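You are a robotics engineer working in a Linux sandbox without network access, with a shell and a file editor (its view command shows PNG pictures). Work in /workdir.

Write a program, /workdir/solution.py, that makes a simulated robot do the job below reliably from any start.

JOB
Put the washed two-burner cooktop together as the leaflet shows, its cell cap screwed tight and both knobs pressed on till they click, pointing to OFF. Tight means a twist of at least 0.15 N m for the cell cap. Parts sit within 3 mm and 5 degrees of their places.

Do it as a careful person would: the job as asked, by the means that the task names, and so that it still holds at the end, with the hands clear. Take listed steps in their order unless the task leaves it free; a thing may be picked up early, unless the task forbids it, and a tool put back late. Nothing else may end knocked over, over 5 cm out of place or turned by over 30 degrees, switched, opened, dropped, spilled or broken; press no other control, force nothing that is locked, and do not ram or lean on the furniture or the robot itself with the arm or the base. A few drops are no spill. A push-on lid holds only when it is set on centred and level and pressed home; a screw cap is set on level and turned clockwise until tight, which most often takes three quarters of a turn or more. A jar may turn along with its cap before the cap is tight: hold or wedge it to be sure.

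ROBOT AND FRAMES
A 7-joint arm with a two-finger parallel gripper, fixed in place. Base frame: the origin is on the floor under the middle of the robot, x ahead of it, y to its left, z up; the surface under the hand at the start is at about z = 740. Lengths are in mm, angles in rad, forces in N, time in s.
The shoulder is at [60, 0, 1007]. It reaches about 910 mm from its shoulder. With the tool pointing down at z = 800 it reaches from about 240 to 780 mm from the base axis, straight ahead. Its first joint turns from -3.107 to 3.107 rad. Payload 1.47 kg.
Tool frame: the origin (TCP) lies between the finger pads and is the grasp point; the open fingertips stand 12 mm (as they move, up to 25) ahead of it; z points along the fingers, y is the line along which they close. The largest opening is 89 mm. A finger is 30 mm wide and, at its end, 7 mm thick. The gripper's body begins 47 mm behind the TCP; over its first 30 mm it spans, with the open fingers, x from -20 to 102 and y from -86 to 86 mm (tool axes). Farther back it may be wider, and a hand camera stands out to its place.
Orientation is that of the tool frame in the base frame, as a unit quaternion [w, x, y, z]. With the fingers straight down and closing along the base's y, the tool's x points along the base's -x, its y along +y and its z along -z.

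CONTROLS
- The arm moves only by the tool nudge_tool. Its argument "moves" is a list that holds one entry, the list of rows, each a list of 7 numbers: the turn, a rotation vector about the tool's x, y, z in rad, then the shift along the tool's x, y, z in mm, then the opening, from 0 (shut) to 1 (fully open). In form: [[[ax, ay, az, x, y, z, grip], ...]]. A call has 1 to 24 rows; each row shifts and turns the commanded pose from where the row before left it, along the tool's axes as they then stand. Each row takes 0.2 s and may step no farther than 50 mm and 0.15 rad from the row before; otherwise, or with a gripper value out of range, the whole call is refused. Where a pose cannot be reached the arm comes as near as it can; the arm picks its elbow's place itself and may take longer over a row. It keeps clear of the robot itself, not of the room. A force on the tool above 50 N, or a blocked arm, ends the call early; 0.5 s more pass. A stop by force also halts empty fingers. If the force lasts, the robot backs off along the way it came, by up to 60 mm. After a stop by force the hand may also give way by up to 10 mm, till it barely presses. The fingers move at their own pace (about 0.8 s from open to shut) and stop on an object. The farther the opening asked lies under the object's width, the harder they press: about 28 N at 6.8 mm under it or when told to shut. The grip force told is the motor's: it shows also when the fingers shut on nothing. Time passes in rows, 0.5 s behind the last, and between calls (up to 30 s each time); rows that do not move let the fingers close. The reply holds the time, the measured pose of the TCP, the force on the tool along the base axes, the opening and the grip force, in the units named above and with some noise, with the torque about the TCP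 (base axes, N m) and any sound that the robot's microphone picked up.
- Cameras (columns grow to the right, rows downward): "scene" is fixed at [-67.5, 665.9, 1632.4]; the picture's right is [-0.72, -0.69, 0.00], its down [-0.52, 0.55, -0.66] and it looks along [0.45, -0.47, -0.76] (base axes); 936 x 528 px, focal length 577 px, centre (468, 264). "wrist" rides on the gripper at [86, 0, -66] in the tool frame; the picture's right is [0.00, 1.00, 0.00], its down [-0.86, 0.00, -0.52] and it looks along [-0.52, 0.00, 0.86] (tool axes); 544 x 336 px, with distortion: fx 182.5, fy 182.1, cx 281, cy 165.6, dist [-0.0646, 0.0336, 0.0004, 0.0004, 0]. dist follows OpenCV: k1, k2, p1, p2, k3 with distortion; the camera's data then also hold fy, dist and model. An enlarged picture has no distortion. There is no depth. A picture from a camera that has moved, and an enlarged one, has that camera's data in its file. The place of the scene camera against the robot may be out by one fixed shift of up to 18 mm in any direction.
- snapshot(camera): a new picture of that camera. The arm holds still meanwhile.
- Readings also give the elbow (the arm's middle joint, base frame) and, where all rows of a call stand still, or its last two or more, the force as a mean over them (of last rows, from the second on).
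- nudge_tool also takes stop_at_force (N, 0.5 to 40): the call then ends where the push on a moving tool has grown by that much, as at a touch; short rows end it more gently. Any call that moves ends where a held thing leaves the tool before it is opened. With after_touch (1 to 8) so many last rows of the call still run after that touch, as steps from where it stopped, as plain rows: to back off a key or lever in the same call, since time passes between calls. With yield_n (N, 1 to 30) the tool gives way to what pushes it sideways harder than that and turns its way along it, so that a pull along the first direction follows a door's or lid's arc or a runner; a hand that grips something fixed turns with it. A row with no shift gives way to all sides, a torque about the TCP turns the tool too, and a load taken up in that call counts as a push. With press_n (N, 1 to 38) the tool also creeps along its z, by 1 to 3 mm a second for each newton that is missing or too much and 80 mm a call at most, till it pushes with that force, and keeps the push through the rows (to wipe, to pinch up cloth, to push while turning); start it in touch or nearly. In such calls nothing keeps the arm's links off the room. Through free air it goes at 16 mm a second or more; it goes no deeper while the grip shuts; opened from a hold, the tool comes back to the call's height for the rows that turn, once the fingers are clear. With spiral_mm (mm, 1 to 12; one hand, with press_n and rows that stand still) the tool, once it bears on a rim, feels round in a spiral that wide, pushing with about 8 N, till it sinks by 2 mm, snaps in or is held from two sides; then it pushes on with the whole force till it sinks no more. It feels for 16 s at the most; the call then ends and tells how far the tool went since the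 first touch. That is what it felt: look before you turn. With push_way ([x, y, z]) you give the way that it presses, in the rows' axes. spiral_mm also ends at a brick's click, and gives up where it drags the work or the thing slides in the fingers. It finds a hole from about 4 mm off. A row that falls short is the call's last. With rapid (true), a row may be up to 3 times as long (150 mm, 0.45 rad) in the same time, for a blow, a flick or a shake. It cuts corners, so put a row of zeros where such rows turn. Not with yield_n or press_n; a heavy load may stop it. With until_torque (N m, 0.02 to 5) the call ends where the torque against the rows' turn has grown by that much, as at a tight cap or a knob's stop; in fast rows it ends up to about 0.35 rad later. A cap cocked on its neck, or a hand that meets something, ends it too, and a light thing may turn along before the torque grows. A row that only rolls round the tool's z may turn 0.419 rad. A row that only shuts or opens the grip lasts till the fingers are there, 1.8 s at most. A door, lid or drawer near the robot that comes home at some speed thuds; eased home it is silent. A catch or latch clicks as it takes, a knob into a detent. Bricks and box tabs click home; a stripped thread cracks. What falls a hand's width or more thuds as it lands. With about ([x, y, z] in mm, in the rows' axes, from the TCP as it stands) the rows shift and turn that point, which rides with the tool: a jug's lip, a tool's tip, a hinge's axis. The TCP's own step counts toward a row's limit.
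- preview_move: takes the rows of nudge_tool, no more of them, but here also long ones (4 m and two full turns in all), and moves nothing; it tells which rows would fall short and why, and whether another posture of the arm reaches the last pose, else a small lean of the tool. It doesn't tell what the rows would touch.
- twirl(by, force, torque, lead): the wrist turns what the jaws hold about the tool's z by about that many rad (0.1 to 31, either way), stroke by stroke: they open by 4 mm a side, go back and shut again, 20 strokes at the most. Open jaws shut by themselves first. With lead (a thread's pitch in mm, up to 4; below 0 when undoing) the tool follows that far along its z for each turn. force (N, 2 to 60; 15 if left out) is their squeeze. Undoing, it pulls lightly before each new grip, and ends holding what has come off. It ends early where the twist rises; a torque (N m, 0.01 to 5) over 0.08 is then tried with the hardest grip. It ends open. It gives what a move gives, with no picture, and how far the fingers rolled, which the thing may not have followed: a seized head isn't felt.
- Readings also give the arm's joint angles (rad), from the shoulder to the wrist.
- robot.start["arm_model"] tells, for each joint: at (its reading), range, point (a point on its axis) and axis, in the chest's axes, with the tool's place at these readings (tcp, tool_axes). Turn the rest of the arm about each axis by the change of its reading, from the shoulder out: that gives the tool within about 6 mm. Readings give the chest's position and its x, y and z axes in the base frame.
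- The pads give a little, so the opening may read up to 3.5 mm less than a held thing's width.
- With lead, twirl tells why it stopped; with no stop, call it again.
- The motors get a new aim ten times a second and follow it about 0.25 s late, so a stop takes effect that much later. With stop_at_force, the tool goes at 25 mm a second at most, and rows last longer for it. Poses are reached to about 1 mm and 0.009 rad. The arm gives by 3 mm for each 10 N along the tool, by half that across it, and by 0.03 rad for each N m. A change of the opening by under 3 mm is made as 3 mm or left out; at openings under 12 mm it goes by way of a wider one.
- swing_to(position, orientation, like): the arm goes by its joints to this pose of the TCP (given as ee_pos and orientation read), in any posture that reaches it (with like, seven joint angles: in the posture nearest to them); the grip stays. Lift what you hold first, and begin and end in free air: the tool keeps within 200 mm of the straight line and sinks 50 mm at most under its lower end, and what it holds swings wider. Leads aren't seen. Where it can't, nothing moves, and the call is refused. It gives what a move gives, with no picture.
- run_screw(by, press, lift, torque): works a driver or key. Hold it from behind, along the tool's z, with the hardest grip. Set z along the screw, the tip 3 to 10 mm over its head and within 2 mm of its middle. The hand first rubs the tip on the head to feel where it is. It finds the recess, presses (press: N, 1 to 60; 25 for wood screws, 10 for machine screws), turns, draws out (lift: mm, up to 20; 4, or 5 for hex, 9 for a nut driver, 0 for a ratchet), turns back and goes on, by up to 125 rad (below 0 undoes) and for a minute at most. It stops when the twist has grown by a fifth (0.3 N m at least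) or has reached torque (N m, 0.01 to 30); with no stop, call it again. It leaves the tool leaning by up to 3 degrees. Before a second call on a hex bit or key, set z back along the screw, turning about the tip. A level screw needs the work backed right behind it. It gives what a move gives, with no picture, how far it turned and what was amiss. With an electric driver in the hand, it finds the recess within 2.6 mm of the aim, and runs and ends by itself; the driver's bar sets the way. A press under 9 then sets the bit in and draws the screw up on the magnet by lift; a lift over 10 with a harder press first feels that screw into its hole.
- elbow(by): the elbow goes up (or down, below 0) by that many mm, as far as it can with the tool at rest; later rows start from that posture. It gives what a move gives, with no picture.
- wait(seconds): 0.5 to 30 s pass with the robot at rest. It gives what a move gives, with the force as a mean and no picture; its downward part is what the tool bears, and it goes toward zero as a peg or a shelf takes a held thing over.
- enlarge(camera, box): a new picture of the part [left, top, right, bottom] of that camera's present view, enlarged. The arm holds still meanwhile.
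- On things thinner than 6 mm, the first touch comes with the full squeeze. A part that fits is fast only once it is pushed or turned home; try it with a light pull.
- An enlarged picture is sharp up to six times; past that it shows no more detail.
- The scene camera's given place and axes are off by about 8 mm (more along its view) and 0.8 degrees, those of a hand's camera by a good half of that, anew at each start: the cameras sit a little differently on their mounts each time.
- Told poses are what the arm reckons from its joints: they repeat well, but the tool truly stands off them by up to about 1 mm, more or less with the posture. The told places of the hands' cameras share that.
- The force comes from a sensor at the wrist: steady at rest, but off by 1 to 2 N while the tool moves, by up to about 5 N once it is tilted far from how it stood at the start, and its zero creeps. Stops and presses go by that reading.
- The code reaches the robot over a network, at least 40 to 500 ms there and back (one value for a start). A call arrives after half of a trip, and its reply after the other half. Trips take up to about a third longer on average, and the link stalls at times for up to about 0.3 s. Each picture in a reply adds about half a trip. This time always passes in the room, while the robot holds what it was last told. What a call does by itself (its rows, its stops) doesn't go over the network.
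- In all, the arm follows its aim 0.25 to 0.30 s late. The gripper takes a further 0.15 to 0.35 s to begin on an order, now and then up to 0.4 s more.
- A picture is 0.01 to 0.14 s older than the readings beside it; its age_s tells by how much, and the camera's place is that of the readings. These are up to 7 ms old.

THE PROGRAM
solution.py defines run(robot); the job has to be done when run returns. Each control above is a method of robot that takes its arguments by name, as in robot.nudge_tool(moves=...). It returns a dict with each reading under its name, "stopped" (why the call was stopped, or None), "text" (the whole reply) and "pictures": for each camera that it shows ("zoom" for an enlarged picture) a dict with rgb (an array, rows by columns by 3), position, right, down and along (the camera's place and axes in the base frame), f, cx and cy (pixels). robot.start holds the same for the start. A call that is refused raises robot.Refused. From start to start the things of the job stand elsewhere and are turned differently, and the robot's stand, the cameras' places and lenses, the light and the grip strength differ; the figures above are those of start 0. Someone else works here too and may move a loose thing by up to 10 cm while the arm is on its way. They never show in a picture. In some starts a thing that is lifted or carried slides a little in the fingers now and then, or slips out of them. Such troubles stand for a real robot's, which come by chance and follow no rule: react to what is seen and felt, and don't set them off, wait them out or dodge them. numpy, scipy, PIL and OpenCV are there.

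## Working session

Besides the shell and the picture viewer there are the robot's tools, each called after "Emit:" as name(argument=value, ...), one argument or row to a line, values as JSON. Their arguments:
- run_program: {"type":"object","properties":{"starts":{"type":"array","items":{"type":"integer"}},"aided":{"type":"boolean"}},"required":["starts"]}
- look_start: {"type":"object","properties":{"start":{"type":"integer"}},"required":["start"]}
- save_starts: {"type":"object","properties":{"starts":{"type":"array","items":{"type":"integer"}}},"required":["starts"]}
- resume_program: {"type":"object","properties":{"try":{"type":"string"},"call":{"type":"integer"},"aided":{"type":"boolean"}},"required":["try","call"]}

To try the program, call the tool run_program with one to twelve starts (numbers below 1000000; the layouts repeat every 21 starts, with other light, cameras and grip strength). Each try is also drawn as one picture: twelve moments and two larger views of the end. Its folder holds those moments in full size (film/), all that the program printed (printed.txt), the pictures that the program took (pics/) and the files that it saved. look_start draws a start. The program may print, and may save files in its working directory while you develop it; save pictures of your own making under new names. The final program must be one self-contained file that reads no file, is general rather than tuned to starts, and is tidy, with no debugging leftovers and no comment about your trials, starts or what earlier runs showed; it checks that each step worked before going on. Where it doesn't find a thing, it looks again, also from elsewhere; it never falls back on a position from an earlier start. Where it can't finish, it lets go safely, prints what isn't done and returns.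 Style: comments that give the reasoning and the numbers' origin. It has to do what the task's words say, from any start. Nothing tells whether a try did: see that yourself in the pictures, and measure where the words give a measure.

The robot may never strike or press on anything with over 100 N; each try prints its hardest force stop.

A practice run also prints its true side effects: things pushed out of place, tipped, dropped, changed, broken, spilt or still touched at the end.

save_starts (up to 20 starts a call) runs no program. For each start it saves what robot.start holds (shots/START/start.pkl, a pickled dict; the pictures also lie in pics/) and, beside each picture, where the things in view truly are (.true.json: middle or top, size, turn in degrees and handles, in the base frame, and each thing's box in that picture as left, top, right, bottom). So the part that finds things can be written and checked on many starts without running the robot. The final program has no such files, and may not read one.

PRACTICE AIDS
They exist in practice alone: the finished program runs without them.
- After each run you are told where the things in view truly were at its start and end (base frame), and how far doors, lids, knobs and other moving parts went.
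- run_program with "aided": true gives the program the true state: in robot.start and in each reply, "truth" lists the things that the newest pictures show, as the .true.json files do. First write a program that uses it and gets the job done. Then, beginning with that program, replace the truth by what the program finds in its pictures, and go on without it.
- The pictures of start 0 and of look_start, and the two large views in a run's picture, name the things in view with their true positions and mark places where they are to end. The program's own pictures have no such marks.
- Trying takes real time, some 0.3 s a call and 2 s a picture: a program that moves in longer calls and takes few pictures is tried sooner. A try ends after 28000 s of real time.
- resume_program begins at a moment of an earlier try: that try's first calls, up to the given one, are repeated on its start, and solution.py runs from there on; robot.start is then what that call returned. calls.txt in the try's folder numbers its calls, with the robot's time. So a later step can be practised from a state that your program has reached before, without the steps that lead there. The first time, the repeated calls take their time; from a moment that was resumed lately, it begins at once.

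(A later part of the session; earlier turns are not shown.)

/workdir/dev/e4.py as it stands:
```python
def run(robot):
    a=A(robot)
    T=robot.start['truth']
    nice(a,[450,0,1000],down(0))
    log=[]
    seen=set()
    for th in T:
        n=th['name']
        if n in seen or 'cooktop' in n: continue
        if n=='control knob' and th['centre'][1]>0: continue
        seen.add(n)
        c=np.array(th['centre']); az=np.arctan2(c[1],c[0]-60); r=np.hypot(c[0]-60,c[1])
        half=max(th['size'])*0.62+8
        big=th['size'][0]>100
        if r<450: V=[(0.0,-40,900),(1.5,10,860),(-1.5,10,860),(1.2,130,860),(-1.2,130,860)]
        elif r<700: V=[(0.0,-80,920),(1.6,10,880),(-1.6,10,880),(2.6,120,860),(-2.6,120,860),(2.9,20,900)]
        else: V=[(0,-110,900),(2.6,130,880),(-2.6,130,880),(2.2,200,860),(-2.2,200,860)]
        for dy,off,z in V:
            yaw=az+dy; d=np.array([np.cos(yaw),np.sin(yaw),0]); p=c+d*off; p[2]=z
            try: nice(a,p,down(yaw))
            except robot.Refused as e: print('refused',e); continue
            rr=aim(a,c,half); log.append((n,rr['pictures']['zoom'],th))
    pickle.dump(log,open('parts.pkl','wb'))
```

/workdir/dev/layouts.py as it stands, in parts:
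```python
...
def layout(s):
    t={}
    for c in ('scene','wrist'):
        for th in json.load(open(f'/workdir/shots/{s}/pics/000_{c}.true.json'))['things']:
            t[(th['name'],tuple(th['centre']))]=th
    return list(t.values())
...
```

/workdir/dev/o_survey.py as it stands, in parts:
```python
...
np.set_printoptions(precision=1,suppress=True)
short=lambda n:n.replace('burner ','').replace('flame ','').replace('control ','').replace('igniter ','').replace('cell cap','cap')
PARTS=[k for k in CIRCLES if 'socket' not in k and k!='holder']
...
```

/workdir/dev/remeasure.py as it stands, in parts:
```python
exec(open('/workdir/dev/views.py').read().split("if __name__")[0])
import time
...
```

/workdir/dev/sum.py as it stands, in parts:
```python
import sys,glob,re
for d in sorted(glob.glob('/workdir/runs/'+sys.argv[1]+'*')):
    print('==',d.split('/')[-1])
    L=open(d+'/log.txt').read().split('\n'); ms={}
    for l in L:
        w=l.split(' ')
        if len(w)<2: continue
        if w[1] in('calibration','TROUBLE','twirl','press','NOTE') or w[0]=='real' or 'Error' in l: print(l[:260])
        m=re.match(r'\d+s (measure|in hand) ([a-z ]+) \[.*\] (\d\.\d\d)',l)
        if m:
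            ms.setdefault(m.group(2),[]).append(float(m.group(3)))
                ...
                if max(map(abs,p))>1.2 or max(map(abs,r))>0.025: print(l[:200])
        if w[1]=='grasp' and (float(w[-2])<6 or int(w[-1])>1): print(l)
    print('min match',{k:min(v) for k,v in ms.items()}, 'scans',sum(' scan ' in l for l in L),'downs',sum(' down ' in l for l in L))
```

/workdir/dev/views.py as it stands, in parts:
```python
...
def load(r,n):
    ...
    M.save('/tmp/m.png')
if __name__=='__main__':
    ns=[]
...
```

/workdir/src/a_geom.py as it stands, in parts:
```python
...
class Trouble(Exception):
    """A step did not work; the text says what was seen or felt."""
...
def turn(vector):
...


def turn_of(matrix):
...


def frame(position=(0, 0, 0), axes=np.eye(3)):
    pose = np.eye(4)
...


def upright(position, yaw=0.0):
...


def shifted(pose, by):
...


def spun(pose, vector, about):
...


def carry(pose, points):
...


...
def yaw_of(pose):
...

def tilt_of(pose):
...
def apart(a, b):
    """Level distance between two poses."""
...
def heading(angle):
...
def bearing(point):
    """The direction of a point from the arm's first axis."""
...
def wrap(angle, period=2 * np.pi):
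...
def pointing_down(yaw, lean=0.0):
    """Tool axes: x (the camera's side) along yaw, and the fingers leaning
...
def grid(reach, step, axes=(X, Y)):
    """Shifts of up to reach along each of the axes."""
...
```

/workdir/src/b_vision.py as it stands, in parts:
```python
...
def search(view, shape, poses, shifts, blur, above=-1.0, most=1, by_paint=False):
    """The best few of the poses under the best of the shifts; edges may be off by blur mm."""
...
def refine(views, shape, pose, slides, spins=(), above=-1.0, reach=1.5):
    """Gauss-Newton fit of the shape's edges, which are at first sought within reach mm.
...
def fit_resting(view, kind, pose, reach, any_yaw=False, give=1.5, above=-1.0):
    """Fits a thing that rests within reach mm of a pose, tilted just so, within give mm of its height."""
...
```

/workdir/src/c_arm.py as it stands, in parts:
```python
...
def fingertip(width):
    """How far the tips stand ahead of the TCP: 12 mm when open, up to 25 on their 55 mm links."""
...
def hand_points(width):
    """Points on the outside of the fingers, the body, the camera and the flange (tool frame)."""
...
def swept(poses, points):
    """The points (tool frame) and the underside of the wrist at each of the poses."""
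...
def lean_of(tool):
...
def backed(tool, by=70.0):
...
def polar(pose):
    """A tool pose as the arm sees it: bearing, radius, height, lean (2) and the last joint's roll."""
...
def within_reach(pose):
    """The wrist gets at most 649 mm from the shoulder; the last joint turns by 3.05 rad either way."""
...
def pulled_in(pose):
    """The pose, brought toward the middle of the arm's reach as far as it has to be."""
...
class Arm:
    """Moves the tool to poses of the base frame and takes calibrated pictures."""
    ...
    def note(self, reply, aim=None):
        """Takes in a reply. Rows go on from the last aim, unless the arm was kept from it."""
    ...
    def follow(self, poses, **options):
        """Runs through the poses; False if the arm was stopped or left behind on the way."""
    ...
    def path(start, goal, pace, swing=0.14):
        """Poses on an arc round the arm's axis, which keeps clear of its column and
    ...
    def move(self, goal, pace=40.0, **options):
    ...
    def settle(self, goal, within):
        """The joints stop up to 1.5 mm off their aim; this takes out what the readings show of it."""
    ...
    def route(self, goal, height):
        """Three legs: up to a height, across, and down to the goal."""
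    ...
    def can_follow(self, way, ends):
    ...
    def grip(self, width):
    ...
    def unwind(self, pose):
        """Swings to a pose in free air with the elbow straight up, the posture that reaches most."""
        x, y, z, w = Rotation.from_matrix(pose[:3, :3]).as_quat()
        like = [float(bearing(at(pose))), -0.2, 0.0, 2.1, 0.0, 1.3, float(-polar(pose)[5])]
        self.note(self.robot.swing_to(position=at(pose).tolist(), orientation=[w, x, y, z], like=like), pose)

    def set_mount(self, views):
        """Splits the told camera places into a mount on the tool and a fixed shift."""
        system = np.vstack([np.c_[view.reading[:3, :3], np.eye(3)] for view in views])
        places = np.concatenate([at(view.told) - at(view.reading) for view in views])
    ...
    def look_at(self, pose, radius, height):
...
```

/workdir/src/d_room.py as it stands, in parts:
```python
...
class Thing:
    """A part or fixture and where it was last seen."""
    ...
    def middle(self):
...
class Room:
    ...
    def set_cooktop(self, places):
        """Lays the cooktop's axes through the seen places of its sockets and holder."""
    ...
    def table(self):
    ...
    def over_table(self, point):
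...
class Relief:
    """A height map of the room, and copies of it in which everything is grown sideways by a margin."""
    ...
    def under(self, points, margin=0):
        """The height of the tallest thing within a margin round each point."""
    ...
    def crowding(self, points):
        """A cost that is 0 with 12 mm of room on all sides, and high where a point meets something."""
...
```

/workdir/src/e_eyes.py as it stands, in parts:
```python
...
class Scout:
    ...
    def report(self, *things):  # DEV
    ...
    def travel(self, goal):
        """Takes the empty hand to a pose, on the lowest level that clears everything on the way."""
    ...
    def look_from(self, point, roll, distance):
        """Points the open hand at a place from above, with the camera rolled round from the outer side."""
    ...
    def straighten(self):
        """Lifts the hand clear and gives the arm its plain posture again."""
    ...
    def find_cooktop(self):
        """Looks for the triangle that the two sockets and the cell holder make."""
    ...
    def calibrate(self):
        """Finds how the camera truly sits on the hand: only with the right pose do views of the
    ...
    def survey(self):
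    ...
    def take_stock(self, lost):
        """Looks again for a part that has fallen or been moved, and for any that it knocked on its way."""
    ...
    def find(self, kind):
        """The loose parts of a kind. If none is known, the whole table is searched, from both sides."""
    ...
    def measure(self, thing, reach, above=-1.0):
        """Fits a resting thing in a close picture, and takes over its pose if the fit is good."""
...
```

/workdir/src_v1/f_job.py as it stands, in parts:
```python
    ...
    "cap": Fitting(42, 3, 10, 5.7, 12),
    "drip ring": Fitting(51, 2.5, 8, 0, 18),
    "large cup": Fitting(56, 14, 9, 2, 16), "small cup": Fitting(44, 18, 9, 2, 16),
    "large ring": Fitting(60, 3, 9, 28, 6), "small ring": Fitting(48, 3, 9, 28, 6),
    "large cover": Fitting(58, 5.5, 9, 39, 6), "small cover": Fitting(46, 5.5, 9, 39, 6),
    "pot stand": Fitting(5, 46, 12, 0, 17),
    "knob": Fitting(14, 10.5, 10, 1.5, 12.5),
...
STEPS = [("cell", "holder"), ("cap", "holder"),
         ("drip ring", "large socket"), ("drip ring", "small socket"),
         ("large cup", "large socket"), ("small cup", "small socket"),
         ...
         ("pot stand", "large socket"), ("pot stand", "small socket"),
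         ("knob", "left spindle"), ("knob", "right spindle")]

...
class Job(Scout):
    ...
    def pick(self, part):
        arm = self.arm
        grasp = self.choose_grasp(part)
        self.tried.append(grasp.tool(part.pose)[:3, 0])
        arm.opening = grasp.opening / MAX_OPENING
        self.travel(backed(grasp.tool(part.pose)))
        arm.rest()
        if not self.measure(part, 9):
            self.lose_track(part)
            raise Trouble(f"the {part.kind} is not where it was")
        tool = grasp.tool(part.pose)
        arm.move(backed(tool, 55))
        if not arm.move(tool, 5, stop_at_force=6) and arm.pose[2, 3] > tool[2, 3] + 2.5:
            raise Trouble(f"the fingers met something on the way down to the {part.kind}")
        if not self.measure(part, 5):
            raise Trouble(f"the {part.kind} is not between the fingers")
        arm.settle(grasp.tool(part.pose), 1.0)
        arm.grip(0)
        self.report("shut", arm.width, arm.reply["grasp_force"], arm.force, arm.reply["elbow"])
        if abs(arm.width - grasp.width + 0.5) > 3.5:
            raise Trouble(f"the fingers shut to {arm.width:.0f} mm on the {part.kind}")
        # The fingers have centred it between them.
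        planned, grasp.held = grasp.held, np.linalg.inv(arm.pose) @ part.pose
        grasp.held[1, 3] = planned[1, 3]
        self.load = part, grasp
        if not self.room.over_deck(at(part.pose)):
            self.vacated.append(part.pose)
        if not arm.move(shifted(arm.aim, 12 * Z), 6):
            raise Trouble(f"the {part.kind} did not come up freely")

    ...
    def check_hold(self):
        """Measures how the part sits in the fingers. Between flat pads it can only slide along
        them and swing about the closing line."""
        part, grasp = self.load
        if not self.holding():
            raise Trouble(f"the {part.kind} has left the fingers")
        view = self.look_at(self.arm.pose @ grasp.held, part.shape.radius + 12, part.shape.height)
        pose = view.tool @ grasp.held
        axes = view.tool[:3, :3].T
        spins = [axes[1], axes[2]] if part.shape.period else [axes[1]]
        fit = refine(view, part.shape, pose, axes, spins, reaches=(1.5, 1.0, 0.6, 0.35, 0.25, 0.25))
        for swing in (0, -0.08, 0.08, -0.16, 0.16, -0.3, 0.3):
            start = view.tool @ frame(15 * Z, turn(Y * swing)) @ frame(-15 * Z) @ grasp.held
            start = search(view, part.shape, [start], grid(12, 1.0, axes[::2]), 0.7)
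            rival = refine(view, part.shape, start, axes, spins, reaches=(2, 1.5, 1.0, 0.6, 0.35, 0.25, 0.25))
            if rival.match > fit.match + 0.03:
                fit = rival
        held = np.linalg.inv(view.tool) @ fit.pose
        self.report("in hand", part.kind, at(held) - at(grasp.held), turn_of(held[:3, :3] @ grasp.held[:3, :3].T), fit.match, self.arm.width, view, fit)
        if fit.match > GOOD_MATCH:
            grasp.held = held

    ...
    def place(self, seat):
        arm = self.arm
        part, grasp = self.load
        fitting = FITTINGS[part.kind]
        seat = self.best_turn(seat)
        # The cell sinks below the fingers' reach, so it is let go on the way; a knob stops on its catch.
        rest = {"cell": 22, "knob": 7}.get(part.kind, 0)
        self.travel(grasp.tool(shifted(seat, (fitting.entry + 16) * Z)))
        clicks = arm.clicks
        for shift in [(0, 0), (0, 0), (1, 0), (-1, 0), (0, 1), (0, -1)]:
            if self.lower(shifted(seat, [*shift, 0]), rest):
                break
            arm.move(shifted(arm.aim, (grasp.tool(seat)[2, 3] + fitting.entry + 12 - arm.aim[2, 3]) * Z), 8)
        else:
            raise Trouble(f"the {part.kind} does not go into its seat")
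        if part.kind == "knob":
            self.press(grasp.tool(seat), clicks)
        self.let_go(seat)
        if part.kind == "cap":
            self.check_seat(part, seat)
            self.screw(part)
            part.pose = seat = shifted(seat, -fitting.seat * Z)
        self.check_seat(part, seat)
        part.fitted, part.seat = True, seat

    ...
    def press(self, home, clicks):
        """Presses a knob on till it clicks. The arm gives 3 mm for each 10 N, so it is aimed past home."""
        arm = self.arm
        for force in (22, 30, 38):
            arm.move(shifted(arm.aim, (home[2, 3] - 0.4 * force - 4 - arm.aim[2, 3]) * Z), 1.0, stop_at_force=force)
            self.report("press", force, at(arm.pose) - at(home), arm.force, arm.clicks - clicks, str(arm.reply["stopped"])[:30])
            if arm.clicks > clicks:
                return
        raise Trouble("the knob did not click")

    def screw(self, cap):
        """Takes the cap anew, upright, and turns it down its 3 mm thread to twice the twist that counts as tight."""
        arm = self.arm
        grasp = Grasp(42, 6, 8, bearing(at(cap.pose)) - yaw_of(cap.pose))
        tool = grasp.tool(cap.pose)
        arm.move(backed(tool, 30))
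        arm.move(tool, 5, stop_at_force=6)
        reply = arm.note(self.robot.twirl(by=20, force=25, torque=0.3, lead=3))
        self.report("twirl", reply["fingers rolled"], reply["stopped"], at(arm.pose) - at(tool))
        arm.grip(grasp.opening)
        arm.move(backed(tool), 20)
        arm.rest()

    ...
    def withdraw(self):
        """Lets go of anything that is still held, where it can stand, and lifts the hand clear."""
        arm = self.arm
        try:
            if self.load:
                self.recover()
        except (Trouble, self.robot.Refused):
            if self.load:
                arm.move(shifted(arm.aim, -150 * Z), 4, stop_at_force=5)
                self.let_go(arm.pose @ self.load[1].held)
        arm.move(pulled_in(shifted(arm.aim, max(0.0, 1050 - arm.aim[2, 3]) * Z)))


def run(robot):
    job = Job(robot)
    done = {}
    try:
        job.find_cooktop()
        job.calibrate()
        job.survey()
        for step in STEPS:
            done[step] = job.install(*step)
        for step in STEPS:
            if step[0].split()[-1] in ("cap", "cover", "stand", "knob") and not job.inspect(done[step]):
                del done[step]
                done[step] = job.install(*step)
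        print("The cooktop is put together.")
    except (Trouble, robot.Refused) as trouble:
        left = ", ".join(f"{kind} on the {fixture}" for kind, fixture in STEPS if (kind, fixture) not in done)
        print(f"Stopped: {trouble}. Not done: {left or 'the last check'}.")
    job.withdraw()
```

```bash
cd /workdir && cat > src/f_grasp.py <<'E'


# ------------------------------------------------------------ ways to hold

class Fitting:
    """How a part is held and seated. Heights on the part count from its foot.

    width: between the pads. tip: the fingertips' height. gap: room for each
    finger on the way down. band: the height of its widest band. seat: its
    foot's height over the deck when home. entry: how far above home it first
    meets its seat. short: how far above home the lowering ends.
    """

    def __init__(self, width, tip, gap, band, seat, entry, short=0):
        self.width, self.tip, self.gap, self.band = width, tip, gap, band
        self.seat, self.entry, self.short = seat, entry, short


FITTINGS = {
    "cell": Fitting(26, 28, 12, 28, -33, 42, short=22),  # it sinks below the fingers' reach
    "cap": Fitting(42, 3, 10, 11, 5.7, 12),              # on top of its thread
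    "drip ring": Fitting(50, 2.5, 8.5, None, 0, 18),     # by the collar round its hole
    "large cup": Fitting(56, 14, 9, 26, 2, 16), "small cup": Fitting(44, 18, 9, 26, 2, 16),
    "large ring": Fitting(60, 3, 9, 11, 28, 6), "small ring": Fitting(48, 3, 9, 11, 28, 6),
    "large cover": Fitting(58, 5.5, 9, 9.5, 39, 6), "small cover": Fitting(46, 5.5, 9, 9.5, 39, 6),
    "pot stand": Fitting(5, 46, 12, None, 0, 17),
    "knob": Fitting(14, 10.5, 10, 3.5, 1.5, 12.5, short=7),  # it stops on its catch
}
MAX_LEAN = 1.05  # any farther, and the wrist comes down to the table


class Grasp:
    """A way to hold a part: `held` is its pose in the tool frame."""

    def __init__(self, held, width, gap, final=True):
        self.held, self.width, self.opening = held, width, width + 2 * gap
        self.final = final  # False if it only serves to stand the part where it can be had better

    def tool(self, part_pose):
        return part_pose @ np.linalg.inv(self.held)


def pinch(width, tip, gap, yaw, lean=0.0, offset=0.0, final=True):
    """A grasp from above. The fingers close level, and lean about their closing line;
    leaning ones hold by their lower corner, which is set on the part's axis."""
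    axes = pointing_down(yaw, lean)
    corner = np.array([-15 * np.sign(lean), 0, fingertip(width)])
    touch = corner * [min(abs(lean) / 0.3, 0.85), 1, 1]
    position = offset * heading(yaw) - (axes @ touch) * [1, 1, 0] + (tip - (axes @ corner)[2]) * Z
    return Grasp(np.linalg.inv(frame(position, axes)), width, gap, final)


def landing(shape, grasp):
    """The best way to put a held part down: a cost, and its pose over a level at the origin.

    A part that was picked up on its head can't be turned all the way before the
    hand meets the table. It is let go at a tilt or a little high, and falls the
    rest: a disc falls the right way from under 1.2 rad.
    """
    tool = np.linalg.inv(grasp.held)
    hinge = tool[:3, 1] * [1, 1, 0] / np.linalg.norm(tool[:2, 1])
    tilts = np.arange(-28, 29) * 0.05

    def lowest(points):
        return (np.outer(np.cos(tilts), points[:, 2]) + np.outer(np.sin(tilts), np.cross(hinge, points)[:, 2])).min(1)

    foot = lowest(shape.skin)
    fall = np.maximum(foot + 1 - lowest(carry(tool, hand_points(grasp.width))), 0)
    too_flat = lowest(-tool[None, :3, 2]) < np.cos(MAX_LEAN)
    cost = 40 * np.abs(tilts) + 200 * np.maximum(np.abs(tilts) - 1.2, 0) + 0.8 * fall + 1000 * too_flat
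    best = cost.argmin()
    return cost[best], frame((fall - foot)[best] * Z, turn(hinge * tilts[best]))


def turning_grasps(part):
    """Grasps across the widest band of a tipped part, with a level closing line to turn it up about."""
    width, band = 2 * part.shape.radius, carry(part.pose, FITTINGS[part.kind].band * Z)
    axis = part.pose[:3, 2]
    ground = carry(part.pose, part.shape.skin)[:, 2].min()
    yaws = np.arctan2(axis[1], axis[0]) + np.arange(0, 2 * np.pi, np.pi if abs(axis[2]) < 0.995 else np.pi / 8)
    for yaw, lean in itertools.product(yaws, np.linspace(-0.75, MAX_LEAN, 13)):
        axes, options = pointing_down(yaw, lean), []
        for along, depth in itertools.product((-13, -10, -5, 0, 5, 10, 13), (2, 4, 8, 13)):  # the band on the pad
            tool = frame(band - axes @ [along, 0, fingertip(width) - depth], axes)
            if carry(tool, hand_points(width))[:, 2].min() > ground + 1.5:
                grasp = Grasp(np.linalg.inv(tool) @ part.pose, width, 9, final=False)
                options.append((25 + landing(part.shape, grasp)[0] - min(depth, 15 - abs(along)), grasp))
        if options:
            yield min(options, key=lambda option: option[0])


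def upright_grasps(part):
    """The grasps from the part's upper side, each with what it costs over the plain one."""
    fitting = FITTINGS[part.kind]
    plain = (fitting.width, fitting.tip, fitting.gap)
    leans = np.arange(-5, 15) * 0.06
    yaws = bearing(at(part.pose)) - yaw_of(part.pose) + np.arange(-10, 11) * 0.25
    if part.kind == "pot stand":  # by the middle of a prong
        return [(5 * abs(lean), pinch(*plain, k * np.pi / 2, lean, offset))
                for k in range(4) for offset in (60, -60) for lean in leans[:16:5]]
    if part.kind != "knob":
        return [(abs(lean), pinch(*plain, yaw, lean)) for yaw in yaws for lean in leans]
    # A knob is pressed on by its fin's faces, upright and with the pointer toward the camera.
    # Failing that it is first moved: by its fin's faces or ends, or by the low skirt.
    by_fin = [(14, 0), (14, np.pi), (34, np.pi / 2), (34, -np.pi / 2)]
    return ([(0, pinch(*plain, 0))]
            + [(20, pinch(width, fitting.tip, 9, yaw, lean, final=False)) for width, yaw in by_fin for lean in leans]
            + [(28, pinch(38, 1.5, 9, yaw, lean, final=False)) for yaw in yaws for lean in leans])


def grasps_for(part):
    tilt = tilt_of(part.pose)
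    return ((upright_grasps(part) if tilt < 0.8 or part.large else [])
            + (list(turning_grasps(part)) if tilt > 0.3 and not part.large else []))
E
rm src/f_job.py; cat > src/g_hand.py <<'E'


# ---------------------------------------------------------------- handling

class Handler(Scout):
    """Picks parts up, carries them and puts them down."""

    def __init__(self, robot):
        super().__init__(robot)
        self.load = None  # (part, grasp) while something is held
        self.lost = []    # parts that are no longer where they were last seen
        self.tried = []   # tool poses used for the step in work, so that a new attempt differs

    def choose(self, part, options):
        """Of (cost, grasp, pose of the part): one in reach, with the hand upright and room round it."""
        relief, rated = Relief(self.room, part), []
        for cost, grasp, pose in options:
            tool = grasp.tool(pose)
            if lean_of(tool) < MAX_LEAN + 0.05 and within_reach(tool) and within_reach(backed(tool)):
                hand = np.vstack([hand_points(grasp.opening), hand_points(grasp.width)])
                cost += relief.crowding(swept([backed(tool, by) for by in (0, 20, 45, 70)], hand))
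                rated.append((cost + 10 * lean_of(tool) + 0.4 * abs(polar(tool)[5]), tool, grasp, pose))

        def repeats(tool):
            return sum(apart(tool, tried) < 30 and tool[:3, 0] @ tried[:3, 0] > 0.9 for tried in self.tried)

        for _ in range(min(20, len(rated))):
            rated.sort(key=lambda option: option[0] + 3 * repeats(option[1]))
            cost, tool, grasp, pose = rated.pop(0)
            self.tried.append(tool)
            if self.arm.can_follow(self.arm.route(backed(tool), 900), [tool]):
                self.report("chosen", part.kind, polar(tool), grasp.final, cost, _ + 1)
                return grasp, pose
        raise Trouble(f"the hand cannot get to where the {part.kind} needs it")

    def pick(self, part):
        arm = self.arm
        grasp, _ = self.choose(part, [(cost, grasp, part.pose) for cost, grasp in grasps_for(part)])
        arm.opening = grasp.opening / MAX_OPENING
        self.travel(backed(grasp.tool(part.pose)))
        arm.rest()
        self.lost = [part]  # till it is in the fingers
        if not self.measure(part, 9):
            raise Trouble(f"the {part.kind} is not where it was")
        tool = grasp.tool(part.pose)
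        if not within_reach(tool) and abs(polar(tool)[5] - polar(arm.aim)[5]) > 1:
            raise Trouble(f"the {part.kind} has been turned")
        arm.move(backed(tool, 55))
        arm.move(tool, 5, stop_at_force=6)
        if np.linalg.norm(at(arm.pose) - at(tool)) > 3.5:
            raise Trouble(f"the fingers did not get down to the {part.kind}")
        if not self.measure(part, 5):
            raise Trouble(f"the {part.kind} is not between the fingers")
        arm.settle(grasp.tool(part.pose), 1.0)
        arm.grip(0)
        self.report("shut", arm.width, arm.reply["grasp_force"], arm.force, arm.reply["elbow"])
        if abs(arm.width - grasp.width + 0.5) > 3.5:  # the pads give a little
            width = arm.width
            arm.grip(grasp.opening)
            raise Trouble(f"the fingers shut to {width:.0f} mm on the {part.kind}")
        # The fingers have centred it between them.
        planned, grasp.held = grasp.held, np.linalg.inv(arm.pose) @ part.pose
        grasp.held[1, 3] = planned[1, 3]
        if not arm.move(shifted(arm.aim, 15 * Z), 5, stop_at_force=15):
            arm.grip(grasp.opening)
            raise Trouble(f"the {part.kind} did not come up with the fingers")
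        self.load, self.lost = (part, grasp), []

    def holding(self):
        """Is anything between the fingers, once they have had time to shut on nothing?"""
        self.arm.rest()
        return self.arm.width > 2.5

    def check_hold(self):
        """Measures how the part sits in the fingers; False if no fit is good. Between flat pads
        it slides along them and swings about the closing line."""
        part, grasp = self.load
        if not self.holding():
            raise Trouble(f"the {part.kind} has left the fingers")
        view = self.look_at(self.arm.pose @ grasp.held, 1.2 * part.shape.radius + 10, part.shape.height)
        pose, axes = view.tool @ grasp.held, view.tool[:3, :3].T
        spins = axes if part.shape.period else axes[1:2]
        fit = refine([view], part.shape, pose, axes, spins)
        swings = np.arange(-16, 17) * 0.08 if part.large else np.arange(-4, 5) * 0.08
        swung = [spun(pose, axes[1] * swing, carry(view.tool, 15 * Z)) for swing in swings]
        for start in search(view, part.shape, swung, grid(15, 1.0, axes[::2]), 0.7 + part.shape.radius / 100, most=8):
            rival = refine([view], part.shape, start, axes, spins, reach=2 + part.shape.radius / 50)
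            if rival.match > fit.match + 0.03:
                fit = rival
        held = np.linalg.inv(view.tool) @ fit.pose
        self.report("in hand", part.kind, at(held) - at(grasp.held), turn_of(held[:3, :3] @ grasp.held[:3, :3].T), fit.match, self.arm.width, view, fit)
        if fit.match > GOOD_MATCH:
            grasp.held = held
        return fit.match > GOOD_MATCH

    def convey(self, goal, gap=15.0):
        """Carries the held part a gap above whatever lies below, by the curve on which a fall would
        do least harm. It feels its way: a part that has slid hangs lower than is known."""
        arm = self.arm
        part, grasp = self.load
        relief = Relief(self.room, part)
        skin = carry(grasp.held, part.shape.skin)
        straight = [arm.aim] + Arm.path(arm.aim, goal, 14.0)
        bow = np.outer(np.sin(np.linspace(0, np.pi, len(straight))), np.cross(Z, at(goal) - at(arm.aim)))
        routes = []
        for bulge in (0, 0.15, -0.15, 0.3, -0.3, 0.45, -0.45):
            poses = [shifted(pose, bulge * by) for pose, by in zip(straight, bow)]
            if bulge and not all(self.room.over_table(at(pose)) and within_reach(pose) for pose in poses[2:-2]):
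                continue
            places = np.array([at(pose) for pose in poses])
            lifts = relief.lifts(swept(poses, np.vstack([skin, hand_points(grasp.width)])), gap)
            lifts[[0, -1]] = np.maximum(lifts[[0, -1]], 0)
            along = np.r_[0, np.cumsum(np.linalg.norm(np.diff(places[:, :2], axis=0), axis=1))]
            heights = (places[:, 2] + lifts - 2 * np.abs(along[:, None] - along)).max(1)  # ramps of 2 in 1
            poses = [arm.aim, *(pulled_in(shifted(p, (h - p[2, 3]) * Z)) for p, h in zip(poses, heights)), goal]
            # The harm grows with the height of the fall and with the unevenness of the ground.
            points = np.array([carry(pose, skin) for pose in poses])
            ground = relief.under(points)
            harm = points[..., 2].min(1) + ground.max(1) - 2 * ground.min(1) + 15
            steps = np.linalg.norm(np.diff([at(pose) for pose in poses], axis=0), axis=1)
            routes.append(((harm[1:] + harm[:-1]) @ steps, poses, bulge))
        _, poses, bulge = min(routes, key=lambda route: route[0])
        self.report("convey", bulge, len(poses), max(p[2, 3] for p in poses) - poses[0][2, 3])
        if not arm.follow([pose for a, b in zip(poses, poses[1:]) for pose in Arm.path(a, b, 25)], stop_at_force=9):
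            raise Trouble(f"the {part.kind} was held up or lost on its way ({arm.reply['stopped'] or 'out of reach'})")

    def let_go(self, pose):
        part, grasp = self.load
        self.arm.grip(grasp.opening)
        part.pose, self.load = pose, None
        self.arm.move(pulled_in(backed(self.arm.aim)), 20)
        self.arm.rest()

    def free_places(self, part):
        """The best few places on the table for a part: with room round them, near, and well in reach."""
        relief, around = Relief(self.room, part), grid(200, 5)
        distances, rated = np.linalg.norm(around, axis=1), []
        for pair in itertools.combinations_with_replacement(self.room.first_places, 2):
            place = upright(np.mean(pair, 0) * [1, 1, 0] + self.room.table() * Z)
            room = distances[relief.under(at(place) + around) > place[2, 3] + 1].min(initial=200) - part.shape.radius
            cost = 0.3 * max(0, 70 - room) + 3 * max(0, 20 - room) + abs(polar(place)[1] - 480) / 25
            rated.append((cost + apart(place, self.arm.pose) / 40, place))
        return sorted(rated, key=lambda option: option[0])[:6]

    def set_down(self):
        """Puts the held part on a free place of the table, as nearly upright as it can."""
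        arm = self.arm
        part, grasp = self.load
        known = self.check_hold()
        _, rest = landing(part.shape, grasp)
        options = []
        for (cost, place), yaw in itertools.product(self.free_places(part), np.arange(20) * np.pi / 10):
            pose = place @ upright((0, 0, 0), yaw) @ rest
            if part.kind != "knob" or abs(wrap(yaw_of(pose) - bearing(at(pose)))) < 2.5:  # for the next grasp
                options.append((cost, grasp, pose))
        _, pose = self.choose(part, options)
        gap = 15.0 if known else 1.5 * part.shape.radius
        self.convey(grasp.tool(shifted(pose, gap * Z)), gap)
        known = self.check_hold()
        fall = carry(pose, part.shape.skin)[:, 2].min() - self.room.table()
        arm.move(grasp.tool(shifted(pose, 6 * Z)), 5, stop_at_force=5)
        arm.move(grasp.tool(shifted(pose, -3 * Z * (fall < 0.5))), 1.5, stop_at_force=4)
        self.report("set down", at(pose), tilt_of(pose), fall, at(arm.pose) - at(grasp.tool(pose)), polar(arm.pose))
        self.let_go(pose)
        if tilt_of(pose) > 0.01 or fall > 3 or not known:
            self.lost = [part]
        else:
            part.pose = upright([*at(pose)[:2], self.room.table()], yaw_of(pose))
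E
cat > src/h_job.py <<'E'


# --------------------------------------------------------------------- job

STEPS = [("cell", "holder"), ("cap", "holder"),
         ("drip ring", "large socket"), ("drip ring", "small socket"),
         ("large cup", "large socket"), ("small cup", "small socket"),
         ("large ring", "large socket"), ("small ring", "small socket"),
         ("large cover", "large socket"), ("small cover", "small socket"),
         ("pot stand", "large socket"), ("pot stand", "small socket"),
         ("knob", "left spindle"), ("knob", "right spindle")]
ATTEMPTS = 12  # for each step; turning a part up from its head alone takes three


class Job(Handler):
    """Seats the parts in the leaflet's order and checks them."""

    def __init__(self, robot):
        super().__init__(robot)
        self.done = {}  # step: (part, seat)

    def lower(self, seat):
        """Lowers the held part into its seat. If it catches on the rim a second time, it feels round for the hole."""
        arm = self.arm
        part, grasp = self.load
        fitting = FITTINGS[part.kind]
        for attempt in range(3):
            if not self.check_hold():
                raise Trouble(f"the {part.kind} sits oddly in the fingers")
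            home = grasp.tool(seat)
            above, down = shifted(home, (fitting.entry + 2) * Z), home[2, 3] + fitting.short
            arm.move(above, 6, stop_at_force=8)
            arm.settle(above, 0.45)
            self.report("above", at(arm.pose) - at(home), arm.force)
            arm.move(shifted(arm.aim, (down - 3 - arm.aim[2, 3]) * Z), 1.5, stop_at_force=7)
            self.report("down", at(arm.pose) - at(home), arm.force, str(arm.reply["stopped"])[:30])
            if attempt and arm.pose[2, 3] > down + 2.2 and self.holding():
                arm.follow([arm.aim] * 3, press_n=9, spiral_mm=3, push_way=(-arm.aim[2, :3]).tolist())
                self.report("NOTE spiral", at(arm.pose) - at(home), arm.force, str(arm.reply["stopped"])[:70])
            if arm.pose[2, 3] < down + 2.2 or not self.holding():  # if it slipped out, it may have dropped in
                return
            arm.move(shifted(arm.aim, (above[2, 3] + 10 - arm.aim[2, 3]) * Z), 8)
        raise Trouble(f"the {part.kind} does not go into its seat")

    def press(self, home, clicks):
        """Presses a knob on till it clicks. The arm gives 3 mm for each 10 N, so it is aimed past home."""
        arm = self.arm
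        for force in (22, 30, 38):
            if not self.holding():
                break
            arm.move(shifted(arm.aim, (home[2, 3] - 0.4 * force - 4 - arm.aim[2, 3]) * Z), 1.0, stop_at_force=force)
            self.report("press", force, at(arm.pose) - at(home), arm.force, arm.clicks - clicks, str(arm.reply["stopped"])[:30])
            if arm.clicks > clicks:
                return
        raise Trouble("the knob did not click")

    def twirl_cap(self, cap, **how):
        """Takes the cap anew, upright, and turns it; gives the twirl's reply."""
        arm = self.arm
        grasp = pinch(42, 6, 8, bearing(at(cap.pose)) - yaw_of(cap.pose))
        tool = grasp.tool(cap.pose)
        arm.opening = grasp.opening / MAX_OPENING
        self.travel(backed(tool, 40))
        arm.move(tool, 5, stop_at_force=6)
        reply = arm.note(self.robot.twirl(force=25, **how))
        self.report("twirl", reply["fingers rolled"], reply["stopped"], at(arm.pose) - at(tool), [l for l in reply["text"].split("\n") if "heard" in l])
        arm.grip(grasp.opening)
        arm.move(backed(tool), 20)
        arm.rest()
        return reply

    def screw(self, cap, seat):
        """Turns the cap down its 3 mm thread to twice the twist that counts as tight. A cocked cap
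        takes that twist too, but stays high; it is turned back and started afresh."""
        home = shifted(seat, -FITTINGS["cap"].seat * Z)
        for _ in range(3):
            reply = self.twirl_cap(cap, by=20, torque=0.3, lead=3)
            tight = "torque asked" in (reply["stopped"] or "")
            if self.seated(cap, home):
                if tight:
                    return home
            else:
                cap.pose = seat
                self.twirl_cap(cap, by=-abs(reply["fingers rolled"]) - 1, lead=-3)
        raise Trouble("the cap does not go tight")

    def sits(self, part, seat):
        """The job allows 3 mm and 5 degrees; the picture is good to 0.5 mm and 1 degree."""
        part.pose = seat
        above = FITTINGS["cell"].entry if part.kind == "cell" else -1.0
        view = self.look_at(seat, part.shape.radius + 9, part.shape.height)
        fit = fit_resting(view, part.kind, seat, 6, above=above)
        tipped = refine([view], part.shape, fit.pose, (X, Y, Z), (X, Y), above)
        self.report("measure", part.kind, at(fit.pose), yaw_of(fit.pose), at(fit.pose) - at(seat), fit.match, "tipped", tilt_of(tipped.pose), tipped.pose[2, 3] - seat[2, 3], tipped.match - fit.match, view, fit)
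        pose = tipped.pose if tipped.match > fit.match + 0.08 else fit.pose
        twist = abs(wrap(yaw_of(pose) - yaw_of(seat), part.shape.period)) if part.shape.period else 0.0
        return (fit.match > GOOD_MATCH and fit.seen > 0.25 and np.linalg.norm(at(pose) - at(seat)) < 2.6
                and max(twist, tilt_of(pose)) < np.radians(4))

    def inspect(self, part, seat, rolls=(0, 1.5)):
        """Goes to look at a seat, from a second side if the first look leaves doubt."""
        for roll in rolls:
            self.look_from(at(seat) + part.shape.height * Z, roll, 60 + part.shape.radius)
            if self.sits(part, seat):
                return True
        return False

    def seated(self, part, seat):
        return self.sits(part, seat) or self.inspect(part, seat, rolls=(1.5, -1.5))

    def install(self, step):
        """One attempt at a step. It may end with the part merely stood where it can be had better."""
        kind, fixture = step
        fitting = FITTINGS[kind]
        # The stands' prongs point at the corners; a knob's pointer points to the back, at OFF.
        yaw = yaw_of(self.room.cooktop) + (np.pi / 4 if kind == "pot stand" else 0)
        seat = upright(at(self.room.fixtures[fixture].pose) + fitting.seat * Z, yaw)
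        # Of two alike, one that lies on the cooktop is in the way and comes first.
        part = min(self.find(kind), key=lambda part: apart(part.pose, seat) - 10 * part.middle()[2])
        self.pick(part)
        grasp = self.load[1]
        if not grasp.final:
            self.set_down()
            return
        turns = np.arange(0, 2 * np.pi - 0.01, part.shape.period or 0.2)
        _, end = self.choose(part, [(0, grasp, seat @ upright(fitting.short * Z, yaw)) for yaw in turns])
        seat = shifted(end, -fitting.short * Z)
        self.convey(grasp.tool(shifted(seat, (fitting.entry + 16) * Z)))
        clicks = self.arm.clicks
        self.lower(seat)
        if kind == "knob":
            self.press(grasp.tool(seat), clicks)
        self.let_go(seat)
        self.lost = [part]  # till it is seen on its seat
        if not self.seated(part, seat):
            raise Trouble(f"the {kind} does not sit on its seat")
        if kind == "cap":
            seat = self.screw(part, seat)
        part.fitted, self.lost, self.tried = True, [], []
        self.done[step] = part, seat

    def review(self):
        """Looks over the parts that were seated earlier and that no other part holds down."""
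        for index, step in reversed(list(enumerate(STEPS))):
            covered = any(later in self.done and later[1] == step[1] and later[0] != "pot stand"
                          for later in STEPS[index + 1:])
            if step in self.done and not covered and not self.inspect(*self.done[step]):
                self.report("NOTE", step, "has left its seat")
                part, _ = self.done.pop(step)
                part.fitted = False
                self.take_stock(part)

    def recover(self):
        """After trouble: stands what is still held on the table; what has fallen counts as lost."""
        arm = self.arm
        if self.load and self.holding():
            arm.move(shifted(arm.aim, 15 * Z), 5, stop_at_force=9)
            self.set_down()
        elif self.load:
            part, grasp = self.load
            part.pose = arm.pose @ grasp.held
            self.load, self.lost = None, [part]
        self.straighten()

    def assemble(self):
        attempts = dict.fromkeys(STEPS + [None], 0)
        trouble, unchecked = None, False
        while True:
            step = next((step for step in STEPS if step not in self.done), None)
            attempts[step] += 1
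            if attempts[step] > ATTEMPTS:
                raise trouble or Trouble("the parts do not stay in place")
            try:
                if trouble:
                    # What went wrong near the cooktop may have unseated something there.
                    unchecked |= apart(self.arm.pose, self.room.cooktop) < 400 and self.arm.pose[2, 3] > DECK_Z
                    self.recover()
                while self.lost:
                    self.take_stock(self.lost.pop())
                trouble = None
                if unchecked or step is None:
                    self.review()
                    unchecked = False
                    if len(self.done) == len(STEPS):
                        return
                else:
                    self.install(step)
            except Missing:
                raise
            except (Trouble, self.robot.Refused) as error:
                self.report("TROUBLE", error, at(self.arm.pose), self.arm.width)
                trouble = error

    def withdraw(self):
        """Lets go of anything that is still held, where it can stand, and lifts the hand clear."""
        arm = self.arm
        try:
            if self.load:
                self.recover()
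        except (Trouble, self.robot.Refused):
            if self.load:
                arm.move(shifted(arm.aim, -150 * Z), 4, stop_at_force=5)
                self.let_go(arm.pose @ self.load[1].held)
        arm.move(pulled_in(shifted(arm.aim, max(0.0, 1050 - arm.aim[2, 3]) * Z)))


def run(robot):
    job = Job(robot)
    try:
        job.find_cooktop()
        job.calibrate()
        job.survey()
        job.assemble()
        print("The cooktop is put together.")
    except (Trouble, robot.Refused) as trouble:
        left = ", ".join(f"{kind} on the {fixture}" for kind, fixture in STEPS if (kind, fixture) not in job.done)
        print(f"Stopped: {trouble}. Not done: {left or 'the last check'}.")
    job.withdraw()
E
python3 - <<'E'
s=open('/workdir/src/c_arm.py').read()
s=s.replace('''        self.note(self.robot.swing_to(position=at(pose).tolist(), orientation=[w, x, y, z], like=like), pose)
''','''        try:
            self.note(self.robot.swing_to(position=at(pose).tolist(), orientation=[w, x, y, z], like=like), pose)
        except self.robot.Refused:
            self.move(pose)
''')
open('/workdir/src/c_arm.py','w').write(s)
s=open('/workdir/dev/sum.py').read()
s=s.replace("if w[1]=='grasp' and (float(w[-2])<6 or int(w[-1])>1): print(l)","if w[1]=='chosen' and (float(w[-2])>28 or int(w[-1])>1): print(l)\n        if w[1] in('locate','set','Traceback') : print(l[:200])")
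open('/workdir/dev/sum.py','w').write(s)
E
cat > dev/mock.py <<'E'
# offline: a kinematic stand-in for the robot, to shake out planning bugs
exec(open('/workdir/dev/views.py').read().split("if __name__")[0])
import sys,time; sys.path.insert(0,'/workdir/dev')
from layouts import layout
class R:
    class Refused(Exception): pass
    def __init__(s):
        s.start=pickle.load(open('/workdir/shots/0/start.pkl','rb')); s.pose=frame([430,0,1050],pointing_down(0)); s.t=0; s.w=88; s.track=[]
    def reply(s):
        x,y,z,w=Rotation.from_matrix(s.pose[:3,:3]).as_quat()
        return dict(ee_pos=at(s.pose).tolist(),orientation=[w,x,y,z],gripper_width=s.w,force=[0,0,0],text='',stopped=None,time_s=s.t,elbow=0,grasp_force=0)
    def nudge_tool(s,moves,**o):
        assert 1<=len(moves[0])<=24
        for r in moves[0]:
            assert np.linalg.norm(r[:3])<=.15 and np.linalg.norm(r[3:6])<=50, r
            s.pose=s.pose@frame(r[3:6],turn(r[:3])); s.t+=max(.2,np.linalg.norm(r[3:6])/25*('stop_at_force' in o)); s.track.append(s.pose)
        s.t+=.7; return s.reply()
    def wait(s,seconds): s.t+=seconds; return s.reply()
    def preview_move(s,moves): return dict(text='')
NAMES={'igniter cell':'cell','cell cap':'cap','control knob':'knob'}
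def make(n):
    r=R(); j=Job(r); j.arm.note(r.reply()); T=layout(n)
    c=[t for t in T if 'cooktop' in t['name']][0]['centre']
    j.room.set_cooktop({k:np.array(v)+[c[0],c[1]+15,815] for k,v in FIXTURES.items()})
    for t in T:
        k=NAMES.get(t['name'],t['name'].replace('burner ','').replace('flame ',''))
        if k in PART_COUNTS: j.room.parts.append(Thing(k,upright([*t['centre'][:2],740],np.radians(t['yaw']))))
    j.room.first_places=[at(p.pose).copy() for p in j.room.parts]
    j.measure=lambda *a,**k:True; j.check_hold=lambda:True; j.seated=lambda *a:True; j.inspect=lambda *a:True; j.screw=lambda c,s:s; j.press=lambda *a:None
    j.holding=lambda:True
    oc=j.choose
    def choose(part,o):
        g,p=oc(part,o); r.w=g.width; return g,p
    j.choose=choose
    return r,j
if __name__=='__main__':
    for n in map(int,sys.argv[1:]):
        r,j=make(n); t0=time.time()
        def rep(*a):
            if a[0] in('convey','TROUBLE','set down') or (a[0]=='chosen' and a[4]>8): print(f"{r.t:.0f}",*[round(x,1) if isinstance(x,float) else x for x in a],end=' | ')
        j.report=rep
        j.assemble(); print('\n',n,len(j.done),'sim',r.t,'cpu',time.time()-t0)
E
python3 dev/mock.py 0 4 8
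```

```text
13 convey 0 60 85.0 | 71 convey 0 65 93.7 | 131 chosen drip ring [  0.28 545.16 843.93  -0.03  -0.36  -0.08] True 8.6 1 | 131 convey 0 29 94.0 | 170 chosen drip ring [ -0.28 545.18 843.93  -0.    -0.36  -0.01] True 8.6 1 | 170 convey 0 30 94.0 | 205 convey 0 33 94.0 | 242 convey -0.1 30 94.0 | 279 convey 0 27 110.0 | 314 convey 0 25 110.0 | 346 chosen large cover [  0.28 541.2  880.7    0.    -0.    -0.1 ] True 48.5 1 | 346 convey 0.3 50 121.0 | 390 chosen small cover [ -0.28 542.81 883.52  -0.    -0.06  -0.01] True 48.8 1 | 390 convey -0.5 44 121.0 | 435 convey 0 28 129.0 | 475 convey 0 36 129.0 | 516 convey 0.5 49 90.0 | 556 chosen knob [  0.92 751.8  777.75   0.02  -0.18   0.11] False 21.8 1 | 568 chosen knob [  0.94 516.51 777.75   0.    -0.18   0.01] False 9.1 1 | 568 convey 0 22 0.0 | 582 set down [363.5 412.5 740. ] 0.0 0.0 [ 0.  0. -3.] [  0.94 516.51 774.75   0.    -0.18   0.01] | 594 convey -0.3 45 90.0 | 
 0 14 sim 625.0021861159908 cpu 11.989320039749146
14 convey -0.5 62 89.0 | 75 convey 0 68 93.7 | 135 chosen drip ring [  0.31 495.79 844.24   0.01  -0.42   0.01] True 9.2 1 | 135 convey -0.5 32 94.0 | 181 convey 0.5 33 94.0 | 222 convey -0.3 26 94.0 | 259 convey 0 27 94.0 | 295 convey -0.1 33 110.0 | 332 chosen small ring [ -0.31 493.36 868.89  -0.     0.     0.05] True 17.0 1 | 332 convey 0.1 35 110.0 | 370 chosen large cover [  0.31 493.36 880.7   -0.    -0.     0.07] True 48.8 1 | 370 convey 0.5 46 121.0 | 415 chosen small cover [ -0.31 493.36 882.66   0.    -0.    -0.43] True 48.4 1 | 415 convey -0.5 48 121.0 | 464 convey 0.3 34 129.0 | 511 convey -0.1 34 129.0 | 542 chosen knob [  1.13 682.61 775.47   0.    -0.    -0.13] False 20.1 1 | 558 convey 0 18 0.0 | 569 set down [295.5 447.5 740. ] 0.0 0.0 [-0. -0. -3.] [  1.09 505.68 772.47   0.     0.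    -0.77] | 586 convey -0.5 43 90.0 | 618 chosen knob [ -1.08 719.52 775.76  -0.01  -0.06  -0.14] False 20.7 1 | 633 convey 0 21 0.0 | 646 set down [ 283.  -443.5  740. ] 0.0 0.0 [-0. -0. -3.] [ -1.11 497.92 772.76  -0.01  -0.06  -0.15] | 660 convey 0 43 90.8 | 
 4 14 sim 690.228504238247 cpu 7.762601852416992
14 convey -0.3 64 85.0 | 74 convey 0 67 93.7 | 134 chosen drip ring [  0.31 494.23 844.46  -0.02  -0.48  -0.04] True 9.8 1 | 134 convey -0.3 34 94.0 | 178 convey 0.1 38 94.0 | 217 convey -0.1 29 94.0 | 253 convey 0.1 35 94.0 | 293 convey -0.3 32 110.0 | 331 convey 0 26 110.0 | 367 chosen large cover [  0.31 493.36 880.7   -0.    -0.    -0.31] True 48.6 1 | 367 convey 0.5 48 121.0 | 415 chosen small cover [ -0.31 493.36 882.66   0.    -0.     0.23] True 48.3 1 | 415 convey -0.5 45 121.0 | 461 convey 0.3 31 129.0 | 505 convey 0 32 129.0 | 534 chosen knob [  0.94 787.67 779.15  -0.16  -0.32  -0.45] False 23.8 1 | 550 chosen knob [  0.9  507.73 779.15   0.02  -0.36   0.04] False 11.7 1 | 550 convey 0 26 0.0 | 566 set down [374. 395. 740.] 0.0 0.0 [-0.  0. -3.] [  0.9  507.73 776.15   0.02  -0.36   0.04] | 579 convey -0.5 37 90.0 | 608 chosen knob [ -1.06 715.07 775.76   0.03  -0.05   0.48] False 20.8 1 | 622 convey 0 21 0.0 | 635 set down [ 278.5 -455.   740. ] 0.0 0.0 [-0. -0. -3.] [ -1.12 506.26 772.76  -0.01  -0.06  -0.13] | 649 convey 0 44 90.8 | 
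 8 14 sim 679.7220523935803 cpu 9.62323808670044
```

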